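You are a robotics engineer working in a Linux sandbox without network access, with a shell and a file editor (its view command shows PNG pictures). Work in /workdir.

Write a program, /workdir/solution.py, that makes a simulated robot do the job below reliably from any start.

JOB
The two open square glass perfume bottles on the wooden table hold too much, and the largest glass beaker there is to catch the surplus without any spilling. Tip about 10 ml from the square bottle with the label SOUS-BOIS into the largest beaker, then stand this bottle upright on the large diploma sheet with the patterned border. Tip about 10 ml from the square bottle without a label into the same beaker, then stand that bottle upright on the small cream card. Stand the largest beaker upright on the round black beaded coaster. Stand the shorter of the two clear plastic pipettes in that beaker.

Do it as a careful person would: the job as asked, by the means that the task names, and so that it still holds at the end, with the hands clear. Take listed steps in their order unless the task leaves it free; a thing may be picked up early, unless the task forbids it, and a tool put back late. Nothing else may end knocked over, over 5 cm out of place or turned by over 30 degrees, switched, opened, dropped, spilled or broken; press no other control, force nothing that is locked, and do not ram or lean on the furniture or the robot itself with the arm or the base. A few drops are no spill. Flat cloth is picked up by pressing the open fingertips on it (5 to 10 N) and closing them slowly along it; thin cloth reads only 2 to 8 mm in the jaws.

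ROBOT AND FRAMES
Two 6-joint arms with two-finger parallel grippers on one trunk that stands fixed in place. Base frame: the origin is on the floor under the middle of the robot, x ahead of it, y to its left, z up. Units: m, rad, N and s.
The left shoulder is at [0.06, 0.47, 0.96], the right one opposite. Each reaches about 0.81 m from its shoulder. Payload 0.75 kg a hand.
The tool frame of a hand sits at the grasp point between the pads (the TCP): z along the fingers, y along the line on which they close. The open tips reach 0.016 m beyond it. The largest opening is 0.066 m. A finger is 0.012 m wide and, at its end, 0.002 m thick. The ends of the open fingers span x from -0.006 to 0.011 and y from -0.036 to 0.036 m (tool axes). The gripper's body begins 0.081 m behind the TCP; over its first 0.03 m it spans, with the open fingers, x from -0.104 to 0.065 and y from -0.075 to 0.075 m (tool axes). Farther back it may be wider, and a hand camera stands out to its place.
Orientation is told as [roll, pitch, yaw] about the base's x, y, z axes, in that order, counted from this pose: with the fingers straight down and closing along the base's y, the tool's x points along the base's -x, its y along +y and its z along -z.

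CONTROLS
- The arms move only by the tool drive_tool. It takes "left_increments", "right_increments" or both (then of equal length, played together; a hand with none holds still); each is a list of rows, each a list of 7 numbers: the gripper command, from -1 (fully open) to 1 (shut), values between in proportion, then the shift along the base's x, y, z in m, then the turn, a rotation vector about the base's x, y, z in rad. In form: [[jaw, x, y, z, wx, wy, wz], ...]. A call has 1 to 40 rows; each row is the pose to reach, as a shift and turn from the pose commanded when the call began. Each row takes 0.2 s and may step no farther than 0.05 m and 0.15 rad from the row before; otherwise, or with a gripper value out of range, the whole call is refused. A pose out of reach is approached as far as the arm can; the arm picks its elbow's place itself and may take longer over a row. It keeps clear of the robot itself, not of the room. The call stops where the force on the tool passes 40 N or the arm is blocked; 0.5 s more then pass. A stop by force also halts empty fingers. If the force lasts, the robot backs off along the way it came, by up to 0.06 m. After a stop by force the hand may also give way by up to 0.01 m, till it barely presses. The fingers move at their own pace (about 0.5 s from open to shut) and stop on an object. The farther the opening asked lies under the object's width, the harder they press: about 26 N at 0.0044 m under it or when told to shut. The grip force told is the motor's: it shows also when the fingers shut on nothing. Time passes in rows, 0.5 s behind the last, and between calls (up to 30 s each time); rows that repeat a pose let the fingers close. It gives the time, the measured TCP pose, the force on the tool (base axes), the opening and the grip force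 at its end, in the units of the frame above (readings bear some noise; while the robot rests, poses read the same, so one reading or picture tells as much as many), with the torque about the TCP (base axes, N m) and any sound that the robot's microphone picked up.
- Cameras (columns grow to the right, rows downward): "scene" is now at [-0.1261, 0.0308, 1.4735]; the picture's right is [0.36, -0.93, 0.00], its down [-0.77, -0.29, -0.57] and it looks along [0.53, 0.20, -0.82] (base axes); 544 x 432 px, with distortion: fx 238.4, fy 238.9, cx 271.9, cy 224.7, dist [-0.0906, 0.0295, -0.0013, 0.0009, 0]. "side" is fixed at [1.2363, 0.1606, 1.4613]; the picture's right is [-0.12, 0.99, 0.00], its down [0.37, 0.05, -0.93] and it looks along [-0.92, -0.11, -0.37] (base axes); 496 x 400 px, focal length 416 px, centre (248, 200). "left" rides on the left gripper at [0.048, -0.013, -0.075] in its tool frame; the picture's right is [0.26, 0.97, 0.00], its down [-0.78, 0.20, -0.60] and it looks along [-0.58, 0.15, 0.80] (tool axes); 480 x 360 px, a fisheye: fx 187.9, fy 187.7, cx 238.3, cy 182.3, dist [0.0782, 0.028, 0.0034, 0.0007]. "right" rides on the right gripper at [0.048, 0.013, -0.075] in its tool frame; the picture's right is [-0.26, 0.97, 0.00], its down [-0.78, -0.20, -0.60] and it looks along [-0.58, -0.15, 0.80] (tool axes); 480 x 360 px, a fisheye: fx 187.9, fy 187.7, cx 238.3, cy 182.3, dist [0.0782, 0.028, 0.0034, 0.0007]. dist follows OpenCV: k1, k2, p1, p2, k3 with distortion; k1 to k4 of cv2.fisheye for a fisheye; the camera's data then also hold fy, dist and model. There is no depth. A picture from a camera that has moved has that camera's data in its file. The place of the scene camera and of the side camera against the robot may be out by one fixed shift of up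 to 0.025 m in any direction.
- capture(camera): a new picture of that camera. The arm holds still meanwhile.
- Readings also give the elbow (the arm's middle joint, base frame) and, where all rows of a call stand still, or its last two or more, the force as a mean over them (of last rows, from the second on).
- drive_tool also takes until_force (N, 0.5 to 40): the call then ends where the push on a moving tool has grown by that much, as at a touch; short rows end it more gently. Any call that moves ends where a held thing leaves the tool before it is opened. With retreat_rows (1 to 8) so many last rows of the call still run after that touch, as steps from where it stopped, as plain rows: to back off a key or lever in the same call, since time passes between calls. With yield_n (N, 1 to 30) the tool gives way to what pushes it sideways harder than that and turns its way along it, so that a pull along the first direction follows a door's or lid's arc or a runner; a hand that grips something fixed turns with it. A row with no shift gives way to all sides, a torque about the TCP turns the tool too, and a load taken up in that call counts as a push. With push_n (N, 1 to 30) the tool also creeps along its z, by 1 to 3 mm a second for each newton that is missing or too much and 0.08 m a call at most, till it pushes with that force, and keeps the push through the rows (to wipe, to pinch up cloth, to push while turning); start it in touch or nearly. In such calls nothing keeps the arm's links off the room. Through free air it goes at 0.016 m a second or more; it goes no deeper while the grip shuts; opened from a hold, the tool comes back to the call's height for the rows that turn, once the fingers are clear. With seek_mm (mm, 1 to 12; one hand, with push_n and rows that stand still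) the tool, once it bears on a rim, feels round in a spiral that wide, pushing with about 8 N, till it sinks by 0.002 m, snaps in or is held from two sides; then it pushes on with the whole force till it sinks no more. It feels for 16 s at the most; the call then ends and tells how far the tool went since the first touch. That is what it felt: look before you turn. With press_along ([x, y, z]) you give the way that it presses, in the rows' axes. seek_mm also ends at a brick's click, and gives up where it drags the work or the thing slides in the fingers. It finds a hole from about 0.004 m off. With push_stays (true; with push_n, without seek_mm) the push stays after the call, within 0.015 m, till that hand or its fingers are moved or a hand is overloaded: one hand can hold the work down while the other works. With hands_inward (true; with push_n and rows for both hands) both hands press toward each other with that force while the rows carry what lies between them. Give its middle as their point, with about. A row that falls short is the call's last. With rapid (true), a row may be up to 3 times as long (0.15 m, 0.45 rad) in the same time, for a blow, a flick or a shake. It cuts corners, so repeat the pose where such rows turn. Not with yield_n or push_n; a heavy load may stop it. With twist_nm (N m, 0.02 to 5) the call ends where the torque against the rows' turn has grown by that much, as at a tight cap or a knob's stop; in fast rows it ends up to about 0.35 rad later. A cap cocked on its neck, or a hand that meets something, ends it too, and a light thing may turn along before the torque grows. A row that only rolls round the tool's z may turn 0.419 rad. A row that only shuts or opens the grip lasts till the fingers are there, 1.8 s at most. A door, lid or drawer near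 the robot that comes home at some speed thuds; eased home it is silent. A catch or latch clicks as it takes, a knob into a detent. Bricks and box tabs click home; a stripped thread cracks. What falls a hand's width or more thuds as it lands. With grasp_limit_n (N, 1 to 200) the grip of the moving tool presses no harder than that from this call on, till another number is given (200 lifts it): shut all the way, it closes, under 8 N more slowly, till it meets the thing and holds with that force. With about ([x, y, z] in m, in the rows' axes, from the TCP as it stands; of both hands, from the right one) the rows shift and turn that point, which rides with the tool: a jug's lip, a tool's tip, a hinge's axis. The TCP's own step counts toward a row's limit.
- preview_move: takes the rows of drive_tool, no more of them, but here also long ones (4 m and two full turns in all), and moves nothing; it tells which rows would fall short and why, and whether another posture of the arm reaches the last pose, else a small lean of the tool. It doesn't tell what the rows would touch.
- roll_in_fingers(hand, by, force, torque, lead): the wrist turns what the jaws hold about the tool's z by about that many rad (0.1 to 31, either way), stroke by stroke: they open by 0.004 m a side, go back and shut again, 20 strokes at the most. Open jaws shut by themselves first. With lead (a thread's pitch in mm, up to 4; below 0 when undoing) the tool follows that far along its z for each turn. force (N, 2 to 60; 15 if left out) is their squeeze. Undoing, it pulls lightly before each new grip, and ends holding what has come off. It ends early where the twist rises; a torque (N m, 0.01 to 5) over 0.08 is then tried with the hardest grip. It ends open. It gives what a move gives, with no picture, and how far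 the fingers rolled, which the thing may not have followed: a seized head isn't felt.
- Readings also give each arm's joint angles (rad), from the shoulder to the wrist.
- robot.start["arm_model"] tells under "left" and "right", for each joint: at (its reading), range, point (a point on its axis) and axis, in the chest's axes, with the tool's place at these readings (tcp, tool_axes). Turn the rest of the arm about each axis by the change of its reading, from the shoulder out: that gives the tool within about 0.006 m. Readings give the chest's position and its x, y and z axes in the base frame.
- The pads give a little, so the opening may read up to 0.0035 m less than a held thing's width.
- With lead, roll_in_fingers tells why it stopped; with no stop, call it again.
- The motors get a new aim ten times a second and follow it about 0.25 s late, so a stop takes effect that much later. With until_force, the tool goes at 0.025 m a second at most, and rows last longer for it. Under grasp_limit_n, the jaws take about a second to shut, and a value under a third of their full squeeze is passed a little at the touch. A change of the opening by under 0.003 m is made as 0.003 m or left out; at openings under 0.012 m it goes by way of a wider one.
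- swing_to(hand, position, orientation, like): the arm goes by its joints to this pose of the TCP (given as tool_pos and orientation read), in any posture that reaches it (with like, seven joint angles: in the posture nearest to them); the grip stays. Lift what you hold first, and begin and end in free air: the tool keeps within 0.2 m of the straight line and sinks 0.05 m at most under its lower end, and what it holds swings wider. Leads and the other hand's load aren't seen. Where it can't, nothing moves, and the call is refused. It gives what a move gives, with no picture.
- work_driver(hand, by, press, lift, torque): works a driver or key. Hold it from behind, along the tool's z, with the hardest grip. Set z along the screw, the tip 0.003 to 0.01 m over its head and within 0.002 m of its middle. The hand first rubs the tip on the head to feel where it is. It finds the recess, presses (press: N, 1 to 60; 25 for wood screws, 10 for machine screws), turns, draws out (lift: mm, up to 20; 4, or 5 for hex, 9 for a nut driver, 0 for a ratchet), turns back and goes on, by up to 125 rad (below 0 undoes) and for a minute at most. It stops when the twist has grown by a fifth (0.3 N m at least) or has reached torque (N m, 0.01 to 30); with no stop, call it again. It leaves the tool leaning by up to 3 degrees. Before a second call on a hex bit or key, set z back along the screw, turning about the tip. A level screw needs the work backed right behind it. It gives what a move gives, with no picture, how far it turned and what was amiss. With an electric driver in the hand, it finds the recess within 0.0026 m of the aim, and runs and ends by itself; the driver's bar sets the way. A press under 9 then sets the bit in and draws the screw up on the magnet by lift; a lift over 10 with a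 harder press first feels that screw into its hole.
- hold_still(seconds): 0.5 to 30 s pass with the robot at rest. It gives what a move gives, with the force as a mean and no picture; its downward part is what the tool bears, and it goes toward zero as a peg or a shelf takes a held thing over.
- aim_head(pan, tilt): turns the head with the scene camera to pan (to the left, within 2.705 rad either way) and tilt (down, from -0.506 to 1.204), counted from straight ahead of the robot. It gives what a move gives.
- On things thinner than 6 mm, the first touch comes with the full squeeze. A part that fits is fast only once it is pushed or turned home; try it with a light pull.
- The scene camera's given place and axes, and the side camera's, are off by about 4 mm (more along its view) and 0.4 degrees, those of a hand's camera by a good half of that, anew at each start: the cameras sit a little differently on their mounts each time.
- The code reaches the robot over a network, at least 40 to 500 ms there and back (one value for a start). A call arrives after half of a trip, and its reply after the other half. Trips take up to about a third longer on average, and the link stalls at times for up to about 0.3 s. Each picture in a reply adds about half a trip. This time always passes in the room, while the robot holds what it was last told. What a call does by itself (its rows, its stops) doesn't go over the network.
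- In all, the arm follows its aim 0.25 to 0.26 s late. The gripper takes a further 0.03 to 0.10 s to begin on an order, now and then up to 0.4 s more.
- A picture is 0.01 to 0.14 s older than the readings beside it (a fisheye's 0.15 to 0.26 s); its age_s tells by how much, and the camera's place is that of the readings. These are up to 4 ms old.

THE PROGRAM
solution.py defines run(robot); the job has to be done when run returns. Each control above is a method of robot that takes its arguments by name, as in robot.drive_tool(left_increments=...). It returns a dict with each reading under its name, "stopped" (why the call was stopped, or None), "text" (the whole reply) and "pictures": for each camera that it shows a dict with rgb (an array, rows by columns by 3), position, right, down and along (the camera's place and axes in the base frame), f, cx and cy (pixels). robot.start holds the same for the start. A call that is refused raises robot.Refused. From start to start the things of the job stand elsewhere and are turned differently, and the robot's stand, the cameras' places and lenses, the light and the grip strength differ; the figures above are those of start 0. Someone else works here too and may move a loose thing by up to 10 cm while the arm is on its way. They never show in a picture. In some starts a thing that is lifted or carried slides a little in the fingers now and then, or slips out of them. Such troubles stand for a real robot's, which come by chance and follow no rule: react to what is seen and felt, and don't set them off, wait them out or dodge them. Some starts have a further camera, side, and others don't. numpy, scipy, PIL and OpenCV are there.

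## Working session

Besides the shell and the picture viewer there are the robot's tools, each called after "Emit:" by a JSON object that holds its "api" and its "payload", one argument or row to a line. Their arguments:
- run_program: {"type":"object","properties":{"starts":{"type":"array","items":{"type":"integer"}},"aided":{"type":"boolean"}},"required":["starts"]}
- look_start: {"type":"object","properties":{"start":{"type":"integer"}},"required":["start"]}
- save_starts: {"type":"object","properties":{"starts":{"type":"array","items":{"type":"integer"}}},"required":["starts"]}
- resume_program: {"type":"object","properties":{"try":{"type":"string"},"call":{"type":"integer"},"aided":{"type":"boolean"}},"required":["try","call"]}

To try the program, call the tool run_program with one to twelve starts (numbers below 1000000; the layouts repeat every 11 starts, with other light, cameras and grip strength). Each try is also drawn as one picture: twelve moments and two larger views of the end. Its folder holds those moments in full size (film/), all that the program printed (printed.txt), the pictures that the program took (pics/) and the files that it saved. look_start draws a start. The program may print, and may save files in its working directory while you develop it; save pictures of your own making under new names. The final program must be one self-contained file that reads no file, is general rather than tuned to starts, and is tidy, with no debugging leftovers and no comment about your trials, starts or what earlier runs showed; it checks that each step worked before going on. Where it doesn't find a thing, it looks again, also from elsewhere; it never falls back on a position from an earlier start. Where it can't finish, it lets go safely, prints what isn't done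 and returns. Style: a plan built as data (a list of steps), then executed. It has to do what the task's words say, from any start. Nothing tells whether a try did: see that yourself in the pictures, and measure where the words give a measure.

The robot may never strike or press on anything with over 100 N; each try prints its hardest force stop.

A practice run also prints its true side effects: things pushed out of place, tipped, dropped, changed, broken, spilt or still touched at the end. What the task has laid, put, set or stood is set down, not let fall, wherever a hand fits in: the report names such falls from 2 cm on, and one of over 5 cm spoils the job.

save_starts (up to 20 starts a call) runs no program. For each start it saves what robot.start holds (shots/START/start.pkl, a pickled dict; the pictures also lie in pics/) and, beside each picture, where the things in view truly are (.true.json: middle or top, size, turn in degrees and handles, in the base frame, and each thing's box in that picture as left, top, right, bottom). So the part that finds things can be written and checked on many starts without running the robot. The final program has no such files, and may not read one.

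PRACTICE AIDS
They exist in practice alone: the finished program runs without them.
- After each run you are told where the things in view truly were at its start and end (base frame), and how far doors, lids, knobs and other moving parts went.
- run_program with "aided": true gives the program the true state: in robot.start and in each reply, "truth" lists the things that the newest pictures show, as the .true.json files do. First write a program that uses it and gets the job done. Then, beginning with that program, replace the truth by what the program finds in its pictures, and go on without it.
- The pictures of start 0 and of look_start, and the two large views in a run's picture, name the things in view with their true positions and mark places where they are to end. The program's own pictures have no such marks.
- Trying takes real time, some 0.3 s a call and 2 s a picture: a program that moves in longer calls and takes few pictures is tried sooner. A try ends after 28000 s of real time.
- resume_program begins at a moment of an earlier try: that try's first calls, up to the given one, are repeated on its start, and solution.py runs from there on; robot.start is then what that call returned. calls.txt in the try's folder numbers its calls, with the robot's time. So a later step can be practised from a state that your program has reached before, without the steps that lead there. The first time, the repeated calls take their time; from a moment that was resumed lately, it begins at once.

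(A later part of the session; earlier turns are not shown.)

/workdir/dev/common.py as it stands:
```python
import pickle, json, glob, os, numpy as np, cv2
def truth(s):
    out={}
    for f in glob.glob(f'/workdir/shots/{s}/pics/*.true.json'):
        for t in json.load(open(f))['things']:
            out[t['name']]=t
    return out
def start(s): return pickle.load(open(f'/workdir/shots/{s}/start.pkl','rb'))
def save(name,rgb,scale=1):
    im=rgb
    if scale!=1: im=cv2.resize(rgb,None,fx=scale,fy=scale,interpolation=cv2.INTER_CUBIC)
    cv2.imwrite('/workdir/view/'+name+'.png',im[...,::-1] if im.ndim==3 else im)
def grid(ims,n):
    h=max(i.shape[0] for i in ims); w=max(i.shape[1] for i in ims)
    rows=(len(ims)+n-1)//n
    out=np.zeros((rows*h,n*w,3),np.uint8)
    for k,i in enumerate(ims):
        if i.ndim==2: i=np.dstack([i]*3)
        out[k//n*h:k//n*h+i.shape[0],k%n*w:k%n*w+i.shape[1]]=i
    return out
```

View /workdir/view/a.png

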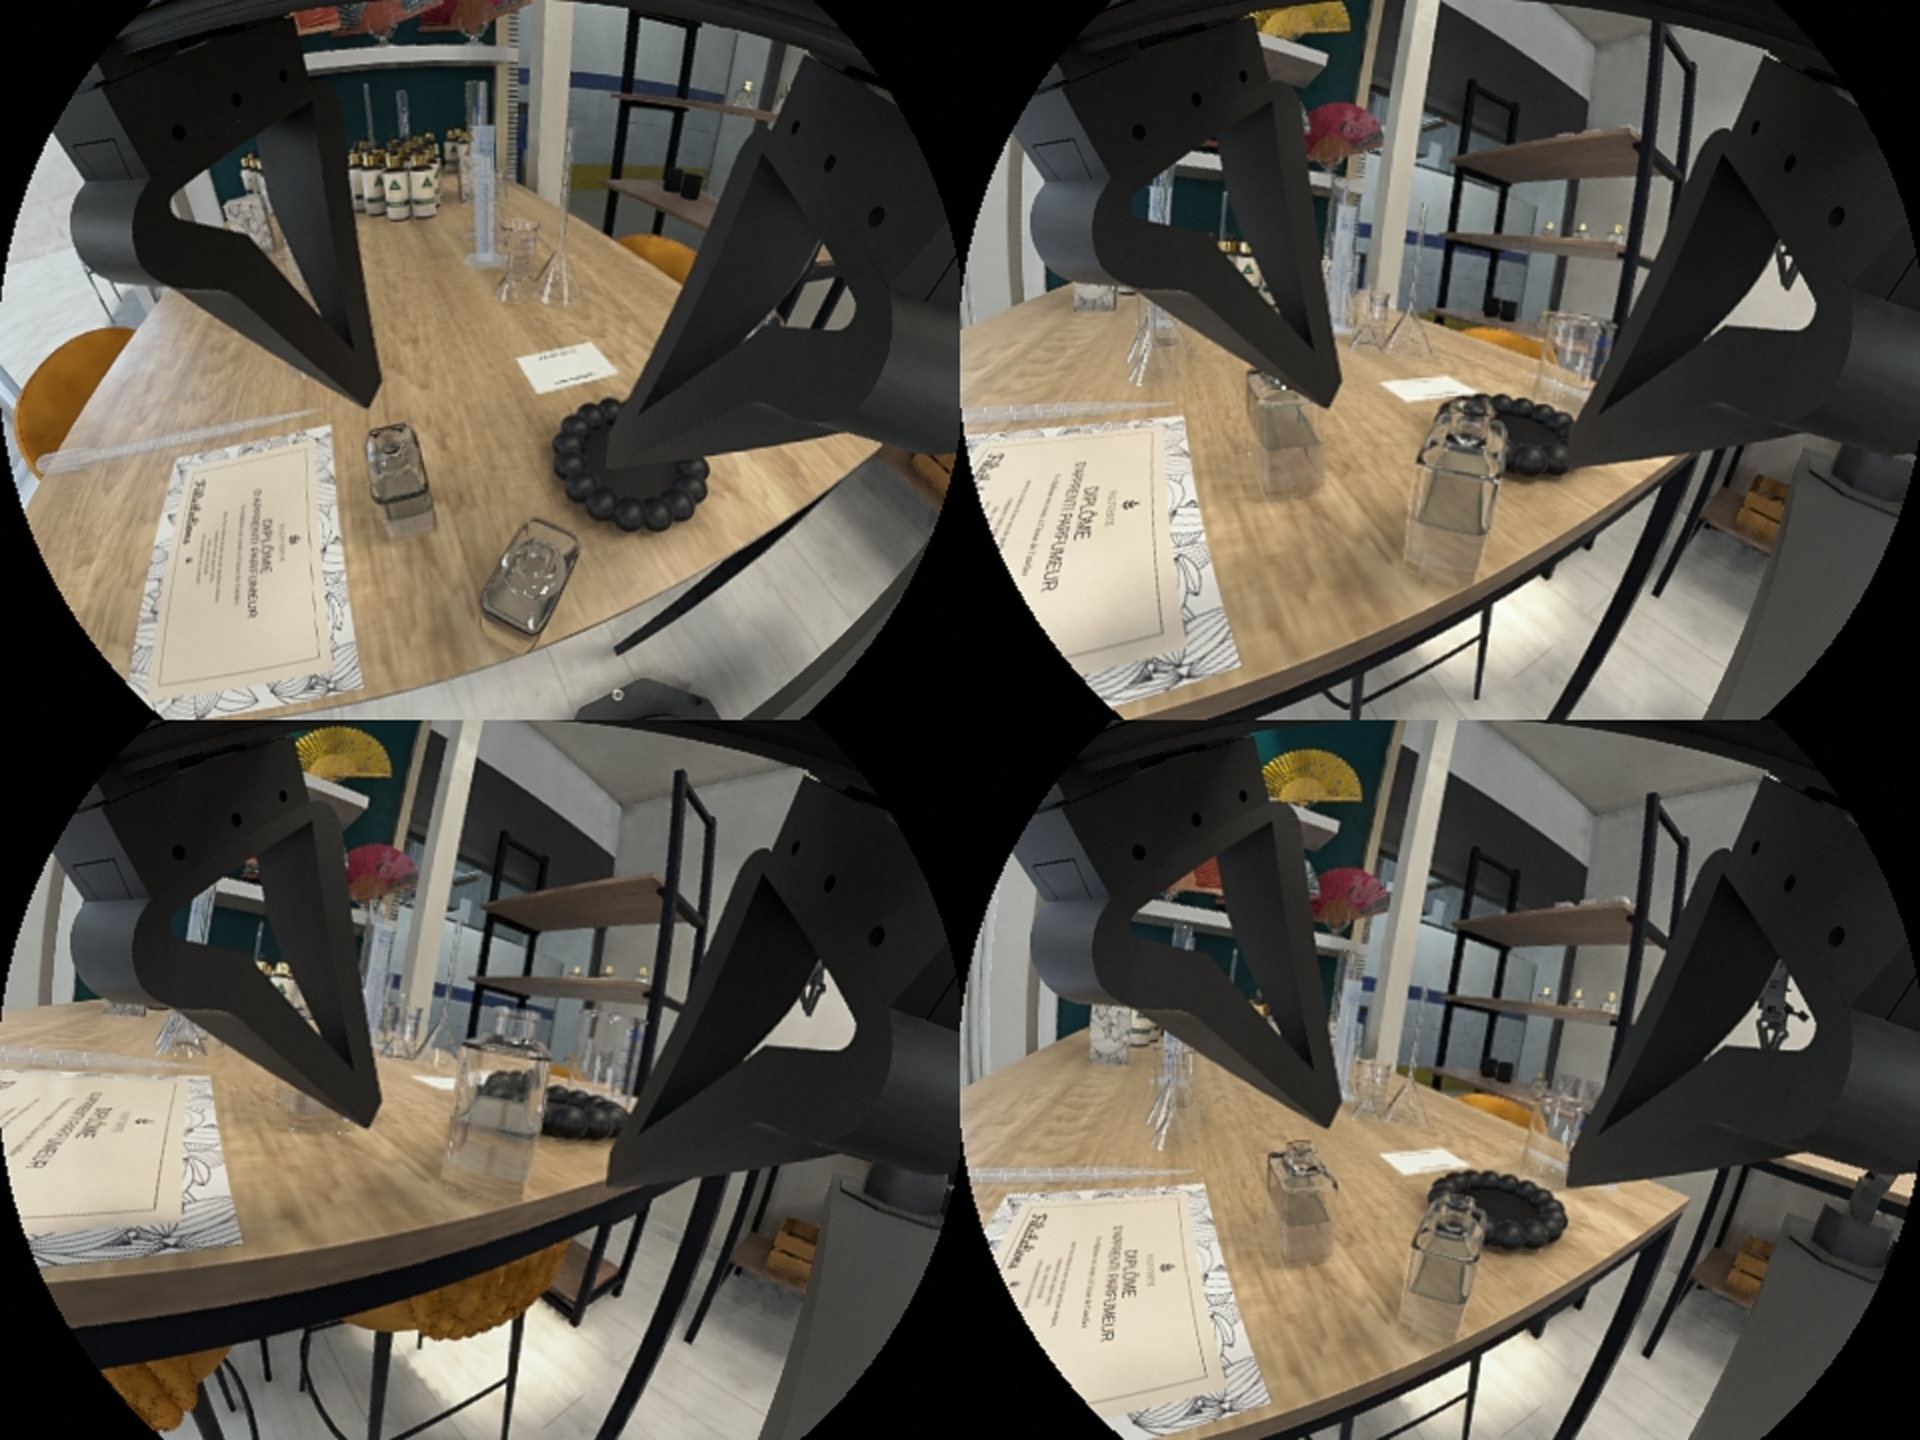

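View /workdir/view/b.png

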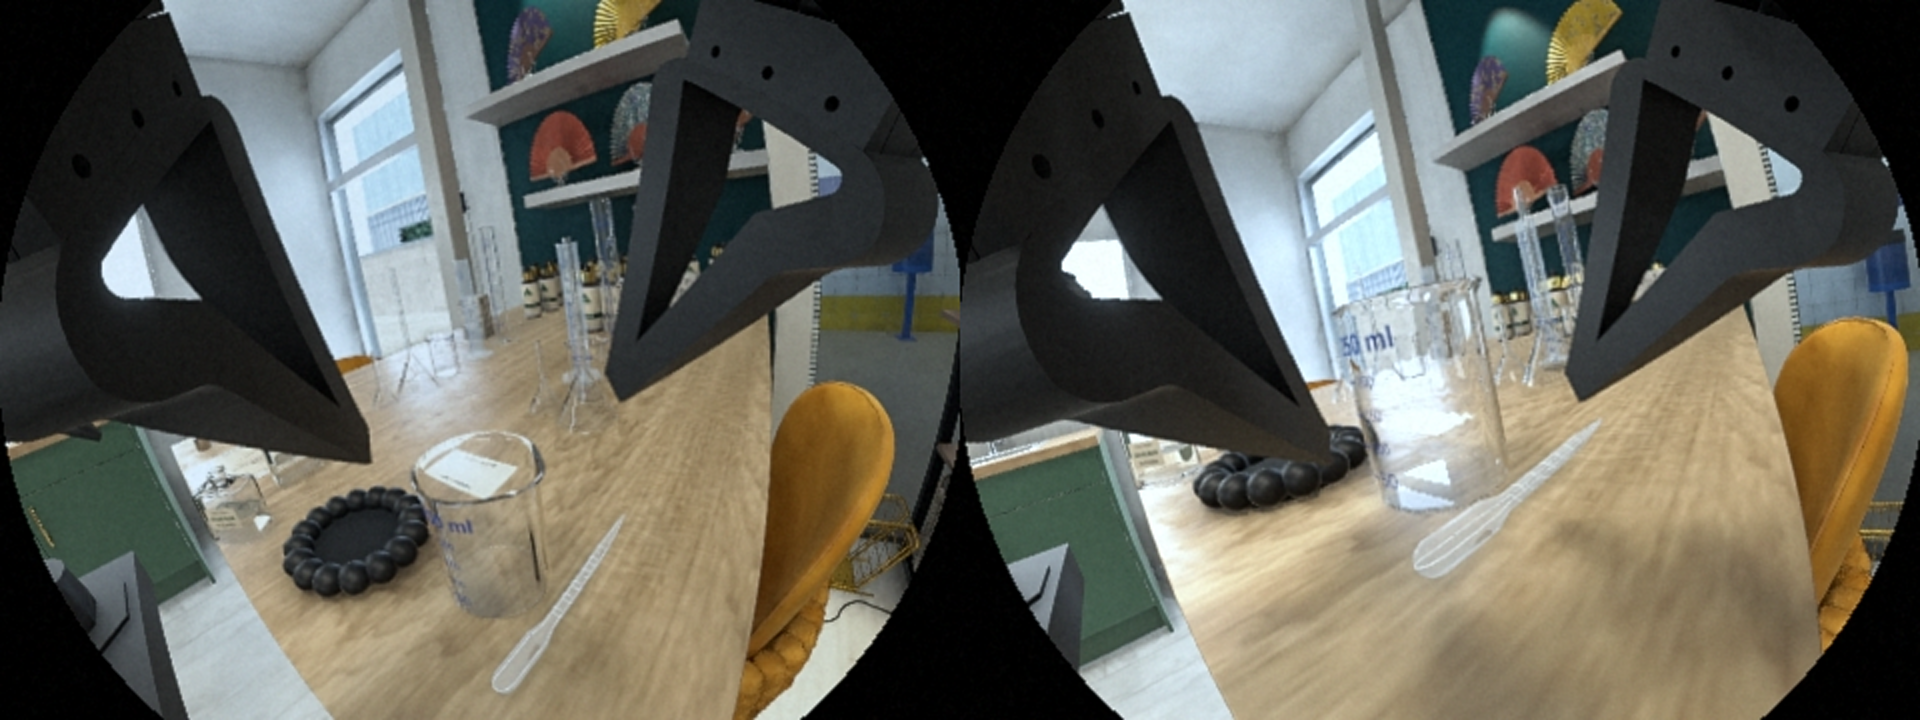

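View /workdir/view/c.png

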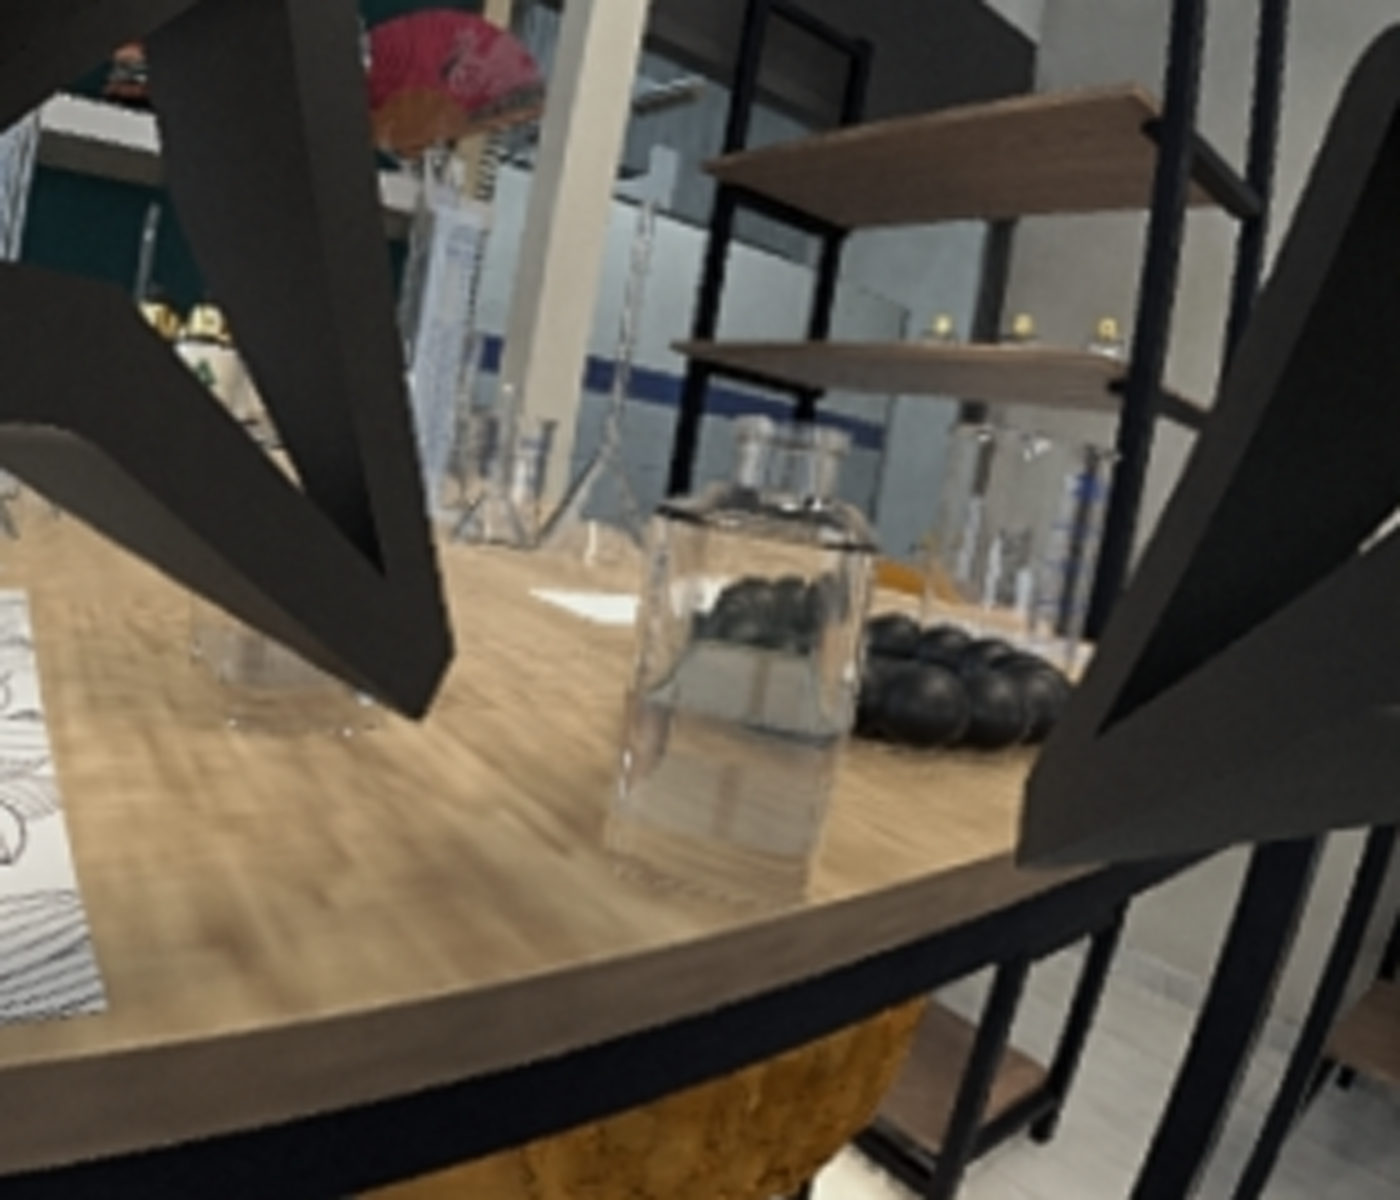

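```bash
cd /workdir/dev; cat > cam.py <<'EOF'
import numpy as np, cv2, json
from scipy.spatial.transform import Rotation as Rot
def rot(v): return cv2.Rodrigues(np.asarray(v,float))[0]
class View:
    def __init__(s,pic):
        s.rgb=np.ascontiguousarray(pic['rgb']); s.p=np.array(pic['position'],float)
        u,_,vt=np.linalg.svd(np.c_[pic['right'],pic['down'],pic['along']]); s.R=u@vt
        s.f=np.array([pic['f'],pic.get('fy',pic['f'])]); s.c=np.array([pic['cx'],pic['cy']])
        s.k=np.array(pic.get('dist',[0]*5),float); s.fish=pic.get('model')=='fisheye'
        s.p0=s.p.copy(); s.R0=s.R.copy()
    def pix(s,d):
        x,y,z=d[...,0],d[...,1],d[...,2]; k=s.k
        if s.fish:
            r=np.hypot(x,y)+1e-9; t=np.minimum(np.arctan2(r,z),1.45); t2=t*t
            g=t*(1+t2*(k[0]+t2*(k[1]+t2*(k[2]+t2*k[3]))))/r
            return np.stack([x*g*s.f[0]+s.c[0],y*g*s.f[1]+s.c[1]],-1)
        z=np.maximum(z,1e-3); x=x/z; y=y/z; r2=np.minimum(x*x+y*y,4); g=1+r2*(k[0]+r2*(k[1]+r2*k[4]))
        return np.stack([(x*g+2*k[2]*x*y+k[3]*(r2+2*x*x))*s.f[0]+s.c[0],(y*g+k[2]*(r2+2*y*y)+2*k[3]*x*y)*s.f[1]+s.c[1]],-1)
    def project(s,P): return s.pix((np.asarray(P)-s.p)@s.R)
    def sample(s,P,img=None):
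        uv=s.project(P).astype(np.float32)
        return cv2.remap(s.rgb if img is None else img,uv[...,0],uv[...,1],cv2.INTER_CUBIC)
def load(path):
    j=json.load(open(path+'.json')); j['rgb']=cv2.imread(path+'.png')[...,::-1]; return View(j)
def plane(x0,x1,y0,y1,z,res):
    X,Y=np.meshgrid(np.arange(x1,x0,-res),np.arange(y1,y0,-res),indexing='ij')
    return np.stack([X,Y,np.full_like(X,z)],-1)
EOF
python3 -c "
from common import *
from cam import *
P=plane(0.25,0.75,-0.15,0.7,0.94,0.001)
ims=[load('/workdir/runs/002_start0/pics/'+n).sample(P) for n in ['003_left','007_left','017_right','020_right']]
ims=[View(start(0)['pictures'][c]).sample(P) for c in ('scene','left')]+ims
for im in ims:
    for n,t in truth(0).items():
        c=t['centre']; cv2.circle(im,(int((0.7-c[1])*1000),int((0.75-c[0])*1000)),3,(255,0,0),-1)
save('a',grid(ims,2))
"
```

```text
(no output)
```

View /workdir/view/a.png

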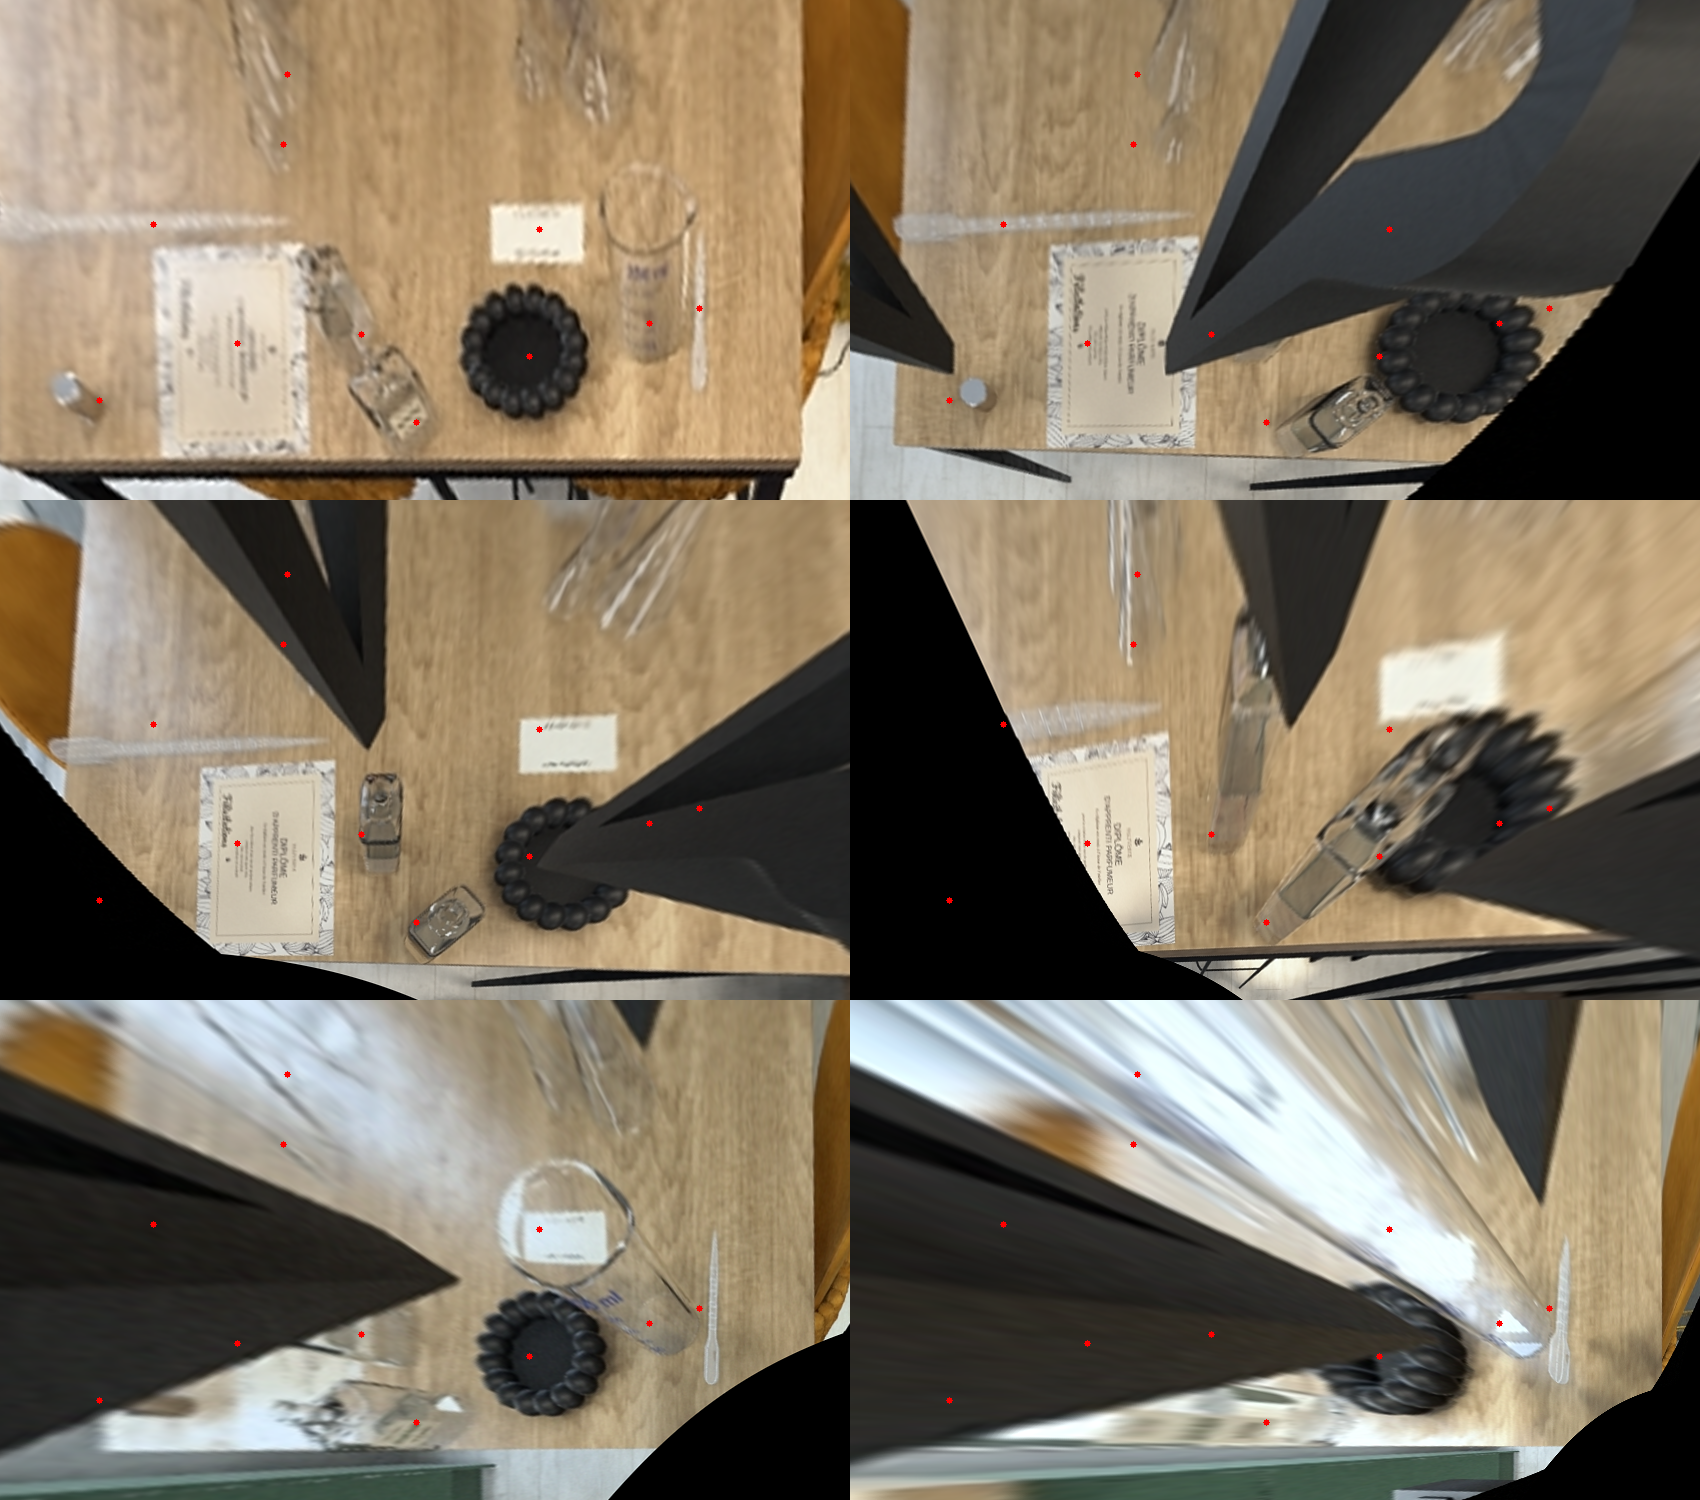

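```bash
cd /workdir/dev; cat > kin.py <<'EOF'
import numpy as np, cv2, json, pickle, os
from scipy.spatial.transform import Rotation as Rot
R0=np.diag([-1.,1,-1]); UP=np.array([0,0,1.])
def rot(v): return cv2.Rodrigues(np.asarray(v,float))[0]
def rotvec(R): return Rot.from_matrix(R).as_rotvec()
def tool_R(az,pitch,roll=0):
    z=np.array([np.cos(az)*np.cos(pitch),np.sin(az)*np.cos(pitch),-np.sin(pitch)])
    y=np.array([-np.sin(az),np.cos(az),0]); x=np.cross(y,z)
    return np.c_[x,y,z]@rot([0,0,roll])
L1,L2,L3,OFF=0.3059,0.300,0.1998,0.1974
LO=np.array([-3.054,-1.815,0.035,-3.054,-1.8326,-3.054]); HI=np.array([3.054,1.2217,3.1067,3.054,2.199,3.054])
def shoulder(h): return np.array([0.06,0.47 if h=='left' else -0.47,0.96])
def ik(h,p,R):
    w=p-L3*R[:,2]-shoulder(h); r=np.hypot(w[0],w[1]); d=np.hypot(r,w[2])
    c=(d*d-L1*L1-L2*L2)/(2*L1*L2)
    if abs(c)>1: return None
    e=np.arccos(c); q1=np.arctan2(w[1],w[0])
    a=np.arctan2(r,w[2])-np.arctan2(L2*np.sin(e),L1+L2*np.cos(e))
    M=(rot([0,0,q1])@rot([0,a+e,0])).T@R
    return np.array([q1,a-OFF,e+OFF,np.arctan2(M[1,2],M[0,2]),np.arccos(np.clip(M[2,2],-1,1)),np.arctan2(M[2,1],-M[2,0])])
class Dev:
    def __init__(s,robot):
        s.robot=robot; s.r=robot.start; s.log=[]; s.n=0
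        s.cmd={h:s.read(h) for h in('left','right')}; s.jaw={'left':-1,'right':-1}
        if os.path.exists('/workdir/dev/cmd.pkl') and robot.start['clock']>0:
            s.cmd,s.jaw=pickle.load(open('/workdir/dev/cmd.pkl','rb'))
    def read(s,h): return np.array(s.r[h+'_tool_pos']),Rot.from_euler('xyz',s.r[h+'_orientation']).as_matrix()@R0
    def path(s,h,poses,jaw=None,v=0.03,w=0.1,hold=0,**kw):
        if jaw is not None: s.jaw[h]=jaw
        seq=[]; pa,Ra=s.cmd[h]
        for p,R in poses:
            p=np.array(p,float); rv=rotvec(R@Ra.T); n=int(max(np.linalg.norm(p-pa)/v,np.linalg.norm(rv)/w))+1
            seq+=[(pa+(p-pa)*k/n,rot(rv*k/n)@Ra) for k in range(1,n+1)]; pa,Ra=p,R
        seq+=[seq[-1]]*hold
        for i in range(0,len(seq),40):
            p0,Rc=s.cmd[h]; part=seq[i:i+40]
            s.r=s.robot.drive_tool(**{h+'_increments':[[s.jaw[h],*(p-p0),*rotvec(R@Rc.T)] for p,R in part]},**kw)
            s.cmd[h]=part[-1]
            if s.r['stopped']: print('STOP',s.r['text'][:300]); s.cmd[h]=s.read(h); break
        p,R=s.read(h); pc,Rc=s.cmd[h]
        print(h,'t%.1f'%s.r['clock'],'p',p,'e',((p-pc)*1000).round(1),np.degrees(rotvec(R@Rc.T)).round(2),'q',np.delete(s.r[h+'_joint angles'],2),'F',s.r[h+'_ft_force'],'gap',s.r[h+'_finger_gap'],s.r[h+'_finger_force'],[l for l in s.r['text'].split('\n') if not l.startswith(('left','right','chest','head','clock'))])
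        return s.r
    def go(s,h,p,R,**kw): return s.path(h,[(p,R)],**kw)
    def cap(s,c,tag=''):
        r=s.robot.capture(camera=c); pic=r['pictures'][c]
        os.makedirs('d',exist_ok=True)
        pickle.dump(dict(pic=pic,cam=c,r={k:v for k,v in s.r.items() if k not in('pictures','arm_model')},truth=r.get('truth'),cmd=dict(s.cmd),tag=tag),open('d/%03d_%s.pkl'%(s.n,c),'wb')); s.n+=1
        s.truth=r.get('truth')
        return pic
    def done(s): pickle.dump((s.cmd,s.jaw),open('cmd.pkl','wb'))
EOF
cat > ../solution.py <<'EOF'
import sys; sys.path.insert(0,'/workdir/dev')
from kin import *
def run(robot):
    d=Dev(robot); T={t['name']:t for t in robot.start['truth']}
    b=np.array(T['Sous-Bois perfume bottle']['centre']); k=np.array(T['large glass beaker']['centre'])
    az=np.radians(-48); a=np.array([np.cos(az),np.sin(az),0]); s=np.cross(UP,a)
    R=tool_R(az,0.72); g=b+[0,0,0.002]
    d.path('left',[(g-0.06*a+0.12*UP,R),(g-0.06*R[:,2],R)]); d.cap('left')
    d.go('left',g,R,v=0.015); d.cap('left')
    d.go('left',g,R,jaw=1,hold=3); d.cap('left')
    d.go('left',g+0.13*UP,R); d.cap('left')
    # observer
    d.path('right',[([0.36,-0.2,1.16],tool_R(0.9,1.1)),([0.385,-0.03,1.07],tool_R(1.0,0.75))]); d.cap('right')
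    sg=-1
    def pose(th):
        Q=rot(a*th*sg); lip=np.array([k[0],k[1],1.075])+0.008*s*sg
        l0=np.array([0,0,0.034])-0.006*s*sg
        return lip-Q@l0, Q@R
    d.path('left',[(pose(0)[0]+0.05*UP,R),(pose(0.6)[0]+0.03*UP,pose(0.6)[1]),pose(1.0)]); d.cap('left'); d.cap('right')
    for th in (65,72,78,84,90,96):
        d.go('left',*pose(np.radians(th)),w=0.03); d.cap('left'); d.cap('right')
        print(th,[t for t in d.truth if 'Sous' in t['name'] or 'large' in t['name']])
    d.path('left',[pose(1.0),(pose(0.6)[0]+0.03*UP,pose(0.6)[1]),(pose(0)[0]+0.05*UP,R)]); d.cap('left'); d.cap('right')
    d.go('left',g+0.13*UP,R); d.cap('left')
    d.done()
EOF
```

```text
(no output)
```

Emit:
{"api": "run_program", "payload": {
  "starts": [0],
  "aided": true
}}

```text
start 0: the program ran to its end; ended at 43 s after 36 calls; force stops 0; side effects: flacon show is still touched; picture: runs/003_start0/film.png
truly, at the start (base frame, m): Sous-Bois perfume bottle middle [0.328, 0.284, 0.975], turned -48.0 degrees; large glass beaker middle [0.427, 0.05, 0.988], turned -90.0 degrees; diploma card middle [0.407, 0.462, 0.94], turned -178.0 degrees; unlabelled perfume bottle middle [0.416, 0.338, 0.975], turned 0.0 degrees; scent test card middle [0.52, 0.16, 0.94], turned -90.0 degrees; beaded black coaster middle [0.394, 0.17, 0.951], turned -176.0 degrees; short plastic pipette middle [0.442, 0.001, 0.945], turned -90.0 degrees; perfume bottle cap middle [0.35, 0.6, 0.952], turned -90.0 degrees; long plastic pipette middle [0.525, 0.546, 0.947], turned -177.0 degrees; small glass funnel middle [0.606, 0.417, 0.985], turned -90.0 degrees; long glass funnel middle [0.675, 0.413, 1.045], turned -90.0 degrees
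truly, at the end (base frame, m): Sous-Bois perfume bottle middle [0.329, 0.282, 1.097], turned -50.0 degrees; large glass beaker middle [0.451, 0.054, 0.988], turned -96.0 degrees; diploma card middle [0.407, 0.462, 0.94], turned -178.0 degrees; unlabelled perfume bottle middle [0.416, 0.338, 0.975], turned 0.0 degrees; scent test card middle [0.52, 0.16, 0.94], turned -90.0 degrees; beaded black coaster middle [0.394, 0.17, 0.951], turned -176.0 degrees; short plastic pipette middle [0.442, 0.001, 0.945], turned -90.0 degrees; long glass funnel middle [0.665, 0.099, 1.043], turned -90.0 degrees; small glass funnel middle [0.606, 0.417, 0.985], turned -90.0 degrees; perfume bottle cap middle [0.35, 0.6, 0.952], turned -90.0 degrees; small glass funnel middle [0.675, 0.161, 0.985], turned -90.0 degrees; long glass funnel middle [0.675, 0.413, 1.045], turned -90.0 degrees; glass beaker middle [0.735, 0.127, 0.977], turned -80.0 degrees; long plastic pipette middle [0.525, 0.546, 0.947], turned -177.0 degrees
ame': 'Sous-Bois perfume bottle', 'centre': [0.385, 0.018, 1.059], 'size': [0.058, 0.034, 0.071], 'yaw': -49.0, 'tilt': 68, 'foot_top_z': [1.029, 1.088]}, {'name': 'large glass beaker', 'centre': [0.425, 0.049, 0.989], 'size': [0.072, 0.072, 0.095], 'yaw': -90.0, 'tilt': 3, 'foot_top_z': [0.939, 1.039]}]
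left t27.3 p [0.4008 0.027  1.0745] e [5.4 5.4 0.7] [ 1.52 -3.89  0.86] q [ 0.639  0.279  1.723  1.721  0.881 -0.656] F [1.8, 5.3, 9.4] gap 0.0335 25.7 []
78 [{'name': 'Sous-Bois perfume bottle', 'centre': [0.386, 0.019, 1.063], 'size': [0.058, 0.034, 0.071], 'yaw': -48.0, 'tilt': 73, 'foot_top_z': [1.036, 1.091]}, {'name': 'large glass beaker', 'centre': [0.425, 0.048, 0.989], 'size': [0.072, 0.072, 0.095], 'yaw': -90.0, 'tilt': 3, 'foot_top_z': [0.939, 1.039]}]
left t29.6 p [0.4012 0.0278 1.0804] e [5.7 6.2 3. ] [ 1.21 -4.46  1.43] q [ 0.634  0.288  1.74   1.82   0.927 -0.67 ] F [2.5, 4.8, 11.1] gap 0.0335 25.5 []
84 [{'name': 'Sous-Bois perfume bottle', 'centre': [0.385, 0.019, 1.069], 'size': [0.058, 0.034, 0.071], 'yaw': -48.0, 'tilt': 79, 'foot_top_z': [1.044, 1.094]}, {'name': 'large glass beaker', 'centre': [0.423, 0.047, 0.989], 'size': [0.072, 0.072, 0.095], 'yaw': -89.0, 'tilt': 4, 'foot_top_z': [0.939, 1.04]}]
left t31.9 p [0.4022 0.0277 1.0836] e [6.4 5.8 2.6] [ 1.45 -4.89  1.83] q [ 0.63   0.305  1.751  1.904  0.974 -0.667] F [2.9, 6.6, 10.2] gap 0.0335 25.4 []
90 [{'name': 'Sous-Bois perfume bottle', 'centre': [0.385, 0.018, 1.072], 'size': [0.058, 0.034, 0.071], 'yaw': -47.0, 'tilt': 84, 'foot_top_z': [1.051, 1.094]}, {'name': 'large glass beaker', 'centre': [0.42, 0.041, 0.99], 'size': [0.072, 0.072, 0.095], 'yaw': -88.0, 'tilt': 5, 'foot_top_z': [0.938, 1.041]}]
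left t34.2 p [0.4078 0.0316 1.0899] e [11.4  9.2  5.4] [ 0.75 -4.89  2.88] q [ 0.62   0.321  1.765  2.005  1.028 -0.667] F [8.1, 1.6, 12.7] gap 0.0335 25.0 []
96 [{'name': 'Sous-Bois perfume bottle', 'centre': [0.39, 0.021, 1.079], 'size': [0.058, 0.034, 0.071], 'yaw': -46.0, 'tilt': 91, 'foot_top_z': [1.06, 1.097]}, {'name': 'large glass beaker', 'centre': [0.421, 0.041, 0.989], 'size': [0.072, 0.072, 0.095], 'yaw': -87.0, 'tilt': 3, 'foot_top_z': [0.939, 1.04]}]
left t39.4 p [0.4175 0.0384 1.0632] e [  0.9  -2.2 -27.8] [ 1.99  2.06 -0.11] q [ 0.892  0.206  1.496 -0.059  0.641  0.086] F [0.1, 0.4, -10.3] gap 0.0338 26.1 []
left t42.9 p [0.3294 0.2812 1.1021] e [ 1.4 -2.8 -4.9] [ 0.37  0.69 -0.2 ] q [ 0.426 -0.571  2.171  0.436  0.799 -0.599] F [8.3, -5.5, 3.5] gap 0.0338 25.4 []
```

```bash
cd /workdir/dev; cut -c1-200 ../runs/003_start0/printed.txt | grep -v "^[0-9]"; cat >> common.py <<'EOF'
def shots(run):
    return [pickle.load(open(f,'rb')) for f in sorted(glob.glob(glob.glob('/workdir/runs/%03d_*'%run)[0]+'/d/*.pkl'))]
def label(im,t):
    im=np.ascontiguousarray(im).copy(); cv2.putText(im,str(t),(4,16),0,0.5,(255,255,0),1); return im
EOF
python3 -c "
from common import *
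S=shots(3)
ims=[label(s['pic']['rgb'][::-1,::-1],i) for i,s in enumerate(S)]
save('a',grid([m for m,s in zip(ims,S) if s['cam']=='left'],4))
save('b',grid([m for m,s in zip(ims,S) if s['cam']=='right'],3),1.3)
"
```

```text
left t3.8 p [0.2964 0.3189 1.0204] e [-1.4  1.4  3.8] [-0.18 -0.51 -0.11] q [ 0.279 -0.707  2.534  0.705  0.665 -0.983] F [-0.5, 4.0, 6.9] gap 0.066 0.1 []
left t5.7 p [0.3254 0.2854 0.9781] e [-2.6  1.4  1.1] [-0.18 -0.16 -0.13] q [ 0.414 -0.468  2.545  0.911  0.405 -1.159] F [-2.5, 3.3, 4.3] gap 0.066 0.0 []
left t7.8 p [0.326  0.2843 0.9782] e [-2.   0.3  1.2] [-0.26 -0.33 -0.1 ] q [ 0.417 -0.466  2.545  0.922  0.4   -1.169] F [-5.2, -0.2, 1.3] gap 0.0338 26.2 []
left t9.9 p [0.3273 0.2834 1.0944] e [ -0.7  -0.6 -12.6] [ 0.43  1.47 -0.39] q [ 0.415 -0.572  2.192  0.452  0.799 -0.618] F [1.9, -2.3, -10.0] gap 0.0338 25.7 []
right t14.7 p [ 0.3842 -0.0324  1.0689] e [-0.8 -2.4 -1.1] [-0.33  0.31 -0.03] q [ 0.909  0.147  1.564  0.113  0.623 -0.155] F [-1.5, -2.2, 3.7] gap 0.066 0.0 []
left t19.7 p [0.3968 0.0231 1.065 ] e [-0.6 -0.2  3.3] [ 0.15 -1.03  0.68] q [ 0.693  0.234  1.684  1.408  0.712 -0.585] F [1.7, -2.6, 6.4] gap 0.0338 26.3 []
left t22.3 p [0.3971 0.0236 1.0673] e [0.8 1.3 1.2] [ 0.61 -1.89  0.52] q [ 0.672  0.251  1.7    1.536  0.775 -0.623] F [-0.7, -0.2, 6.9] gap 0.0338 25.7 []
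left t24.9 p [0.3988 0.0251 1.07  ] e [ 3.2  3.3 -0.2] [ 1.13 -2.56  0.7 ] q [ 0.654  0.267  1.714  1.642  0.833 -0.642] F [1.7, 1.9, 6.5] gap 0.0338 25.9 []
left t27.3 p [0.4008 0.027  1.0745] e [5.4 5.4 0.7] [ 1.52 -3.89  0.86] q [ 0.639  0.279  1.723  1.721  0.881 -0.656] F [1.8, 5.3, 9.4] gap 0.0335 25.7 []
left t29.6 p [0.4012 0.0278 1.0804] e [5.7 6.2 3. ] [ 1.21 -4.46  1.43] q [ 0.634  0.288  1.74   1.82   0.927 -0.67 ] F [2.5, 4.8, 11.1] gap 0.0335 25.5 []
left t31.9 p [0.4022 0.0277 1.0836] e [6.4 5.8 2.6] [ 1.45 -4.89  1.83] q [ 0.63   0.305  1.751  1.904  0.974 -0.667] F [2.9, 6.6, 10.2] gap 0.0335 25.4 []
left t34.2 p [0.4078 0.0316 1.0899] e [11.4  9.2  5.4] [ 0.75 -4.89  2.88] q [ 0.62   0.321  1.765  2.005  1.028 -0.667] F [8.1, 1.6, 12.7] gap 0.0335 25.0 []
left t39.4 p [0.4175 0.0384 1.0632] e [  0.9  -2.2 -27.8] [ 1.99  2.06 -0.11] q [ 0.892  0.206  1.496 -0.059  0.641  0.086] F [0.1, 0.4, -10.3] gap 0.0338 26.1 []
left t42.9 p [0.3294 0.2812 1.1021] e [ 1.4 -2.8 -4.9] [ 0.37  0.69 -0.2 ] q [ 0.426 -0.571  2.171  0.436  0.799 -0.599] F [8.3, -5.5, 3.5] gap 0.0338 25.4 []
```

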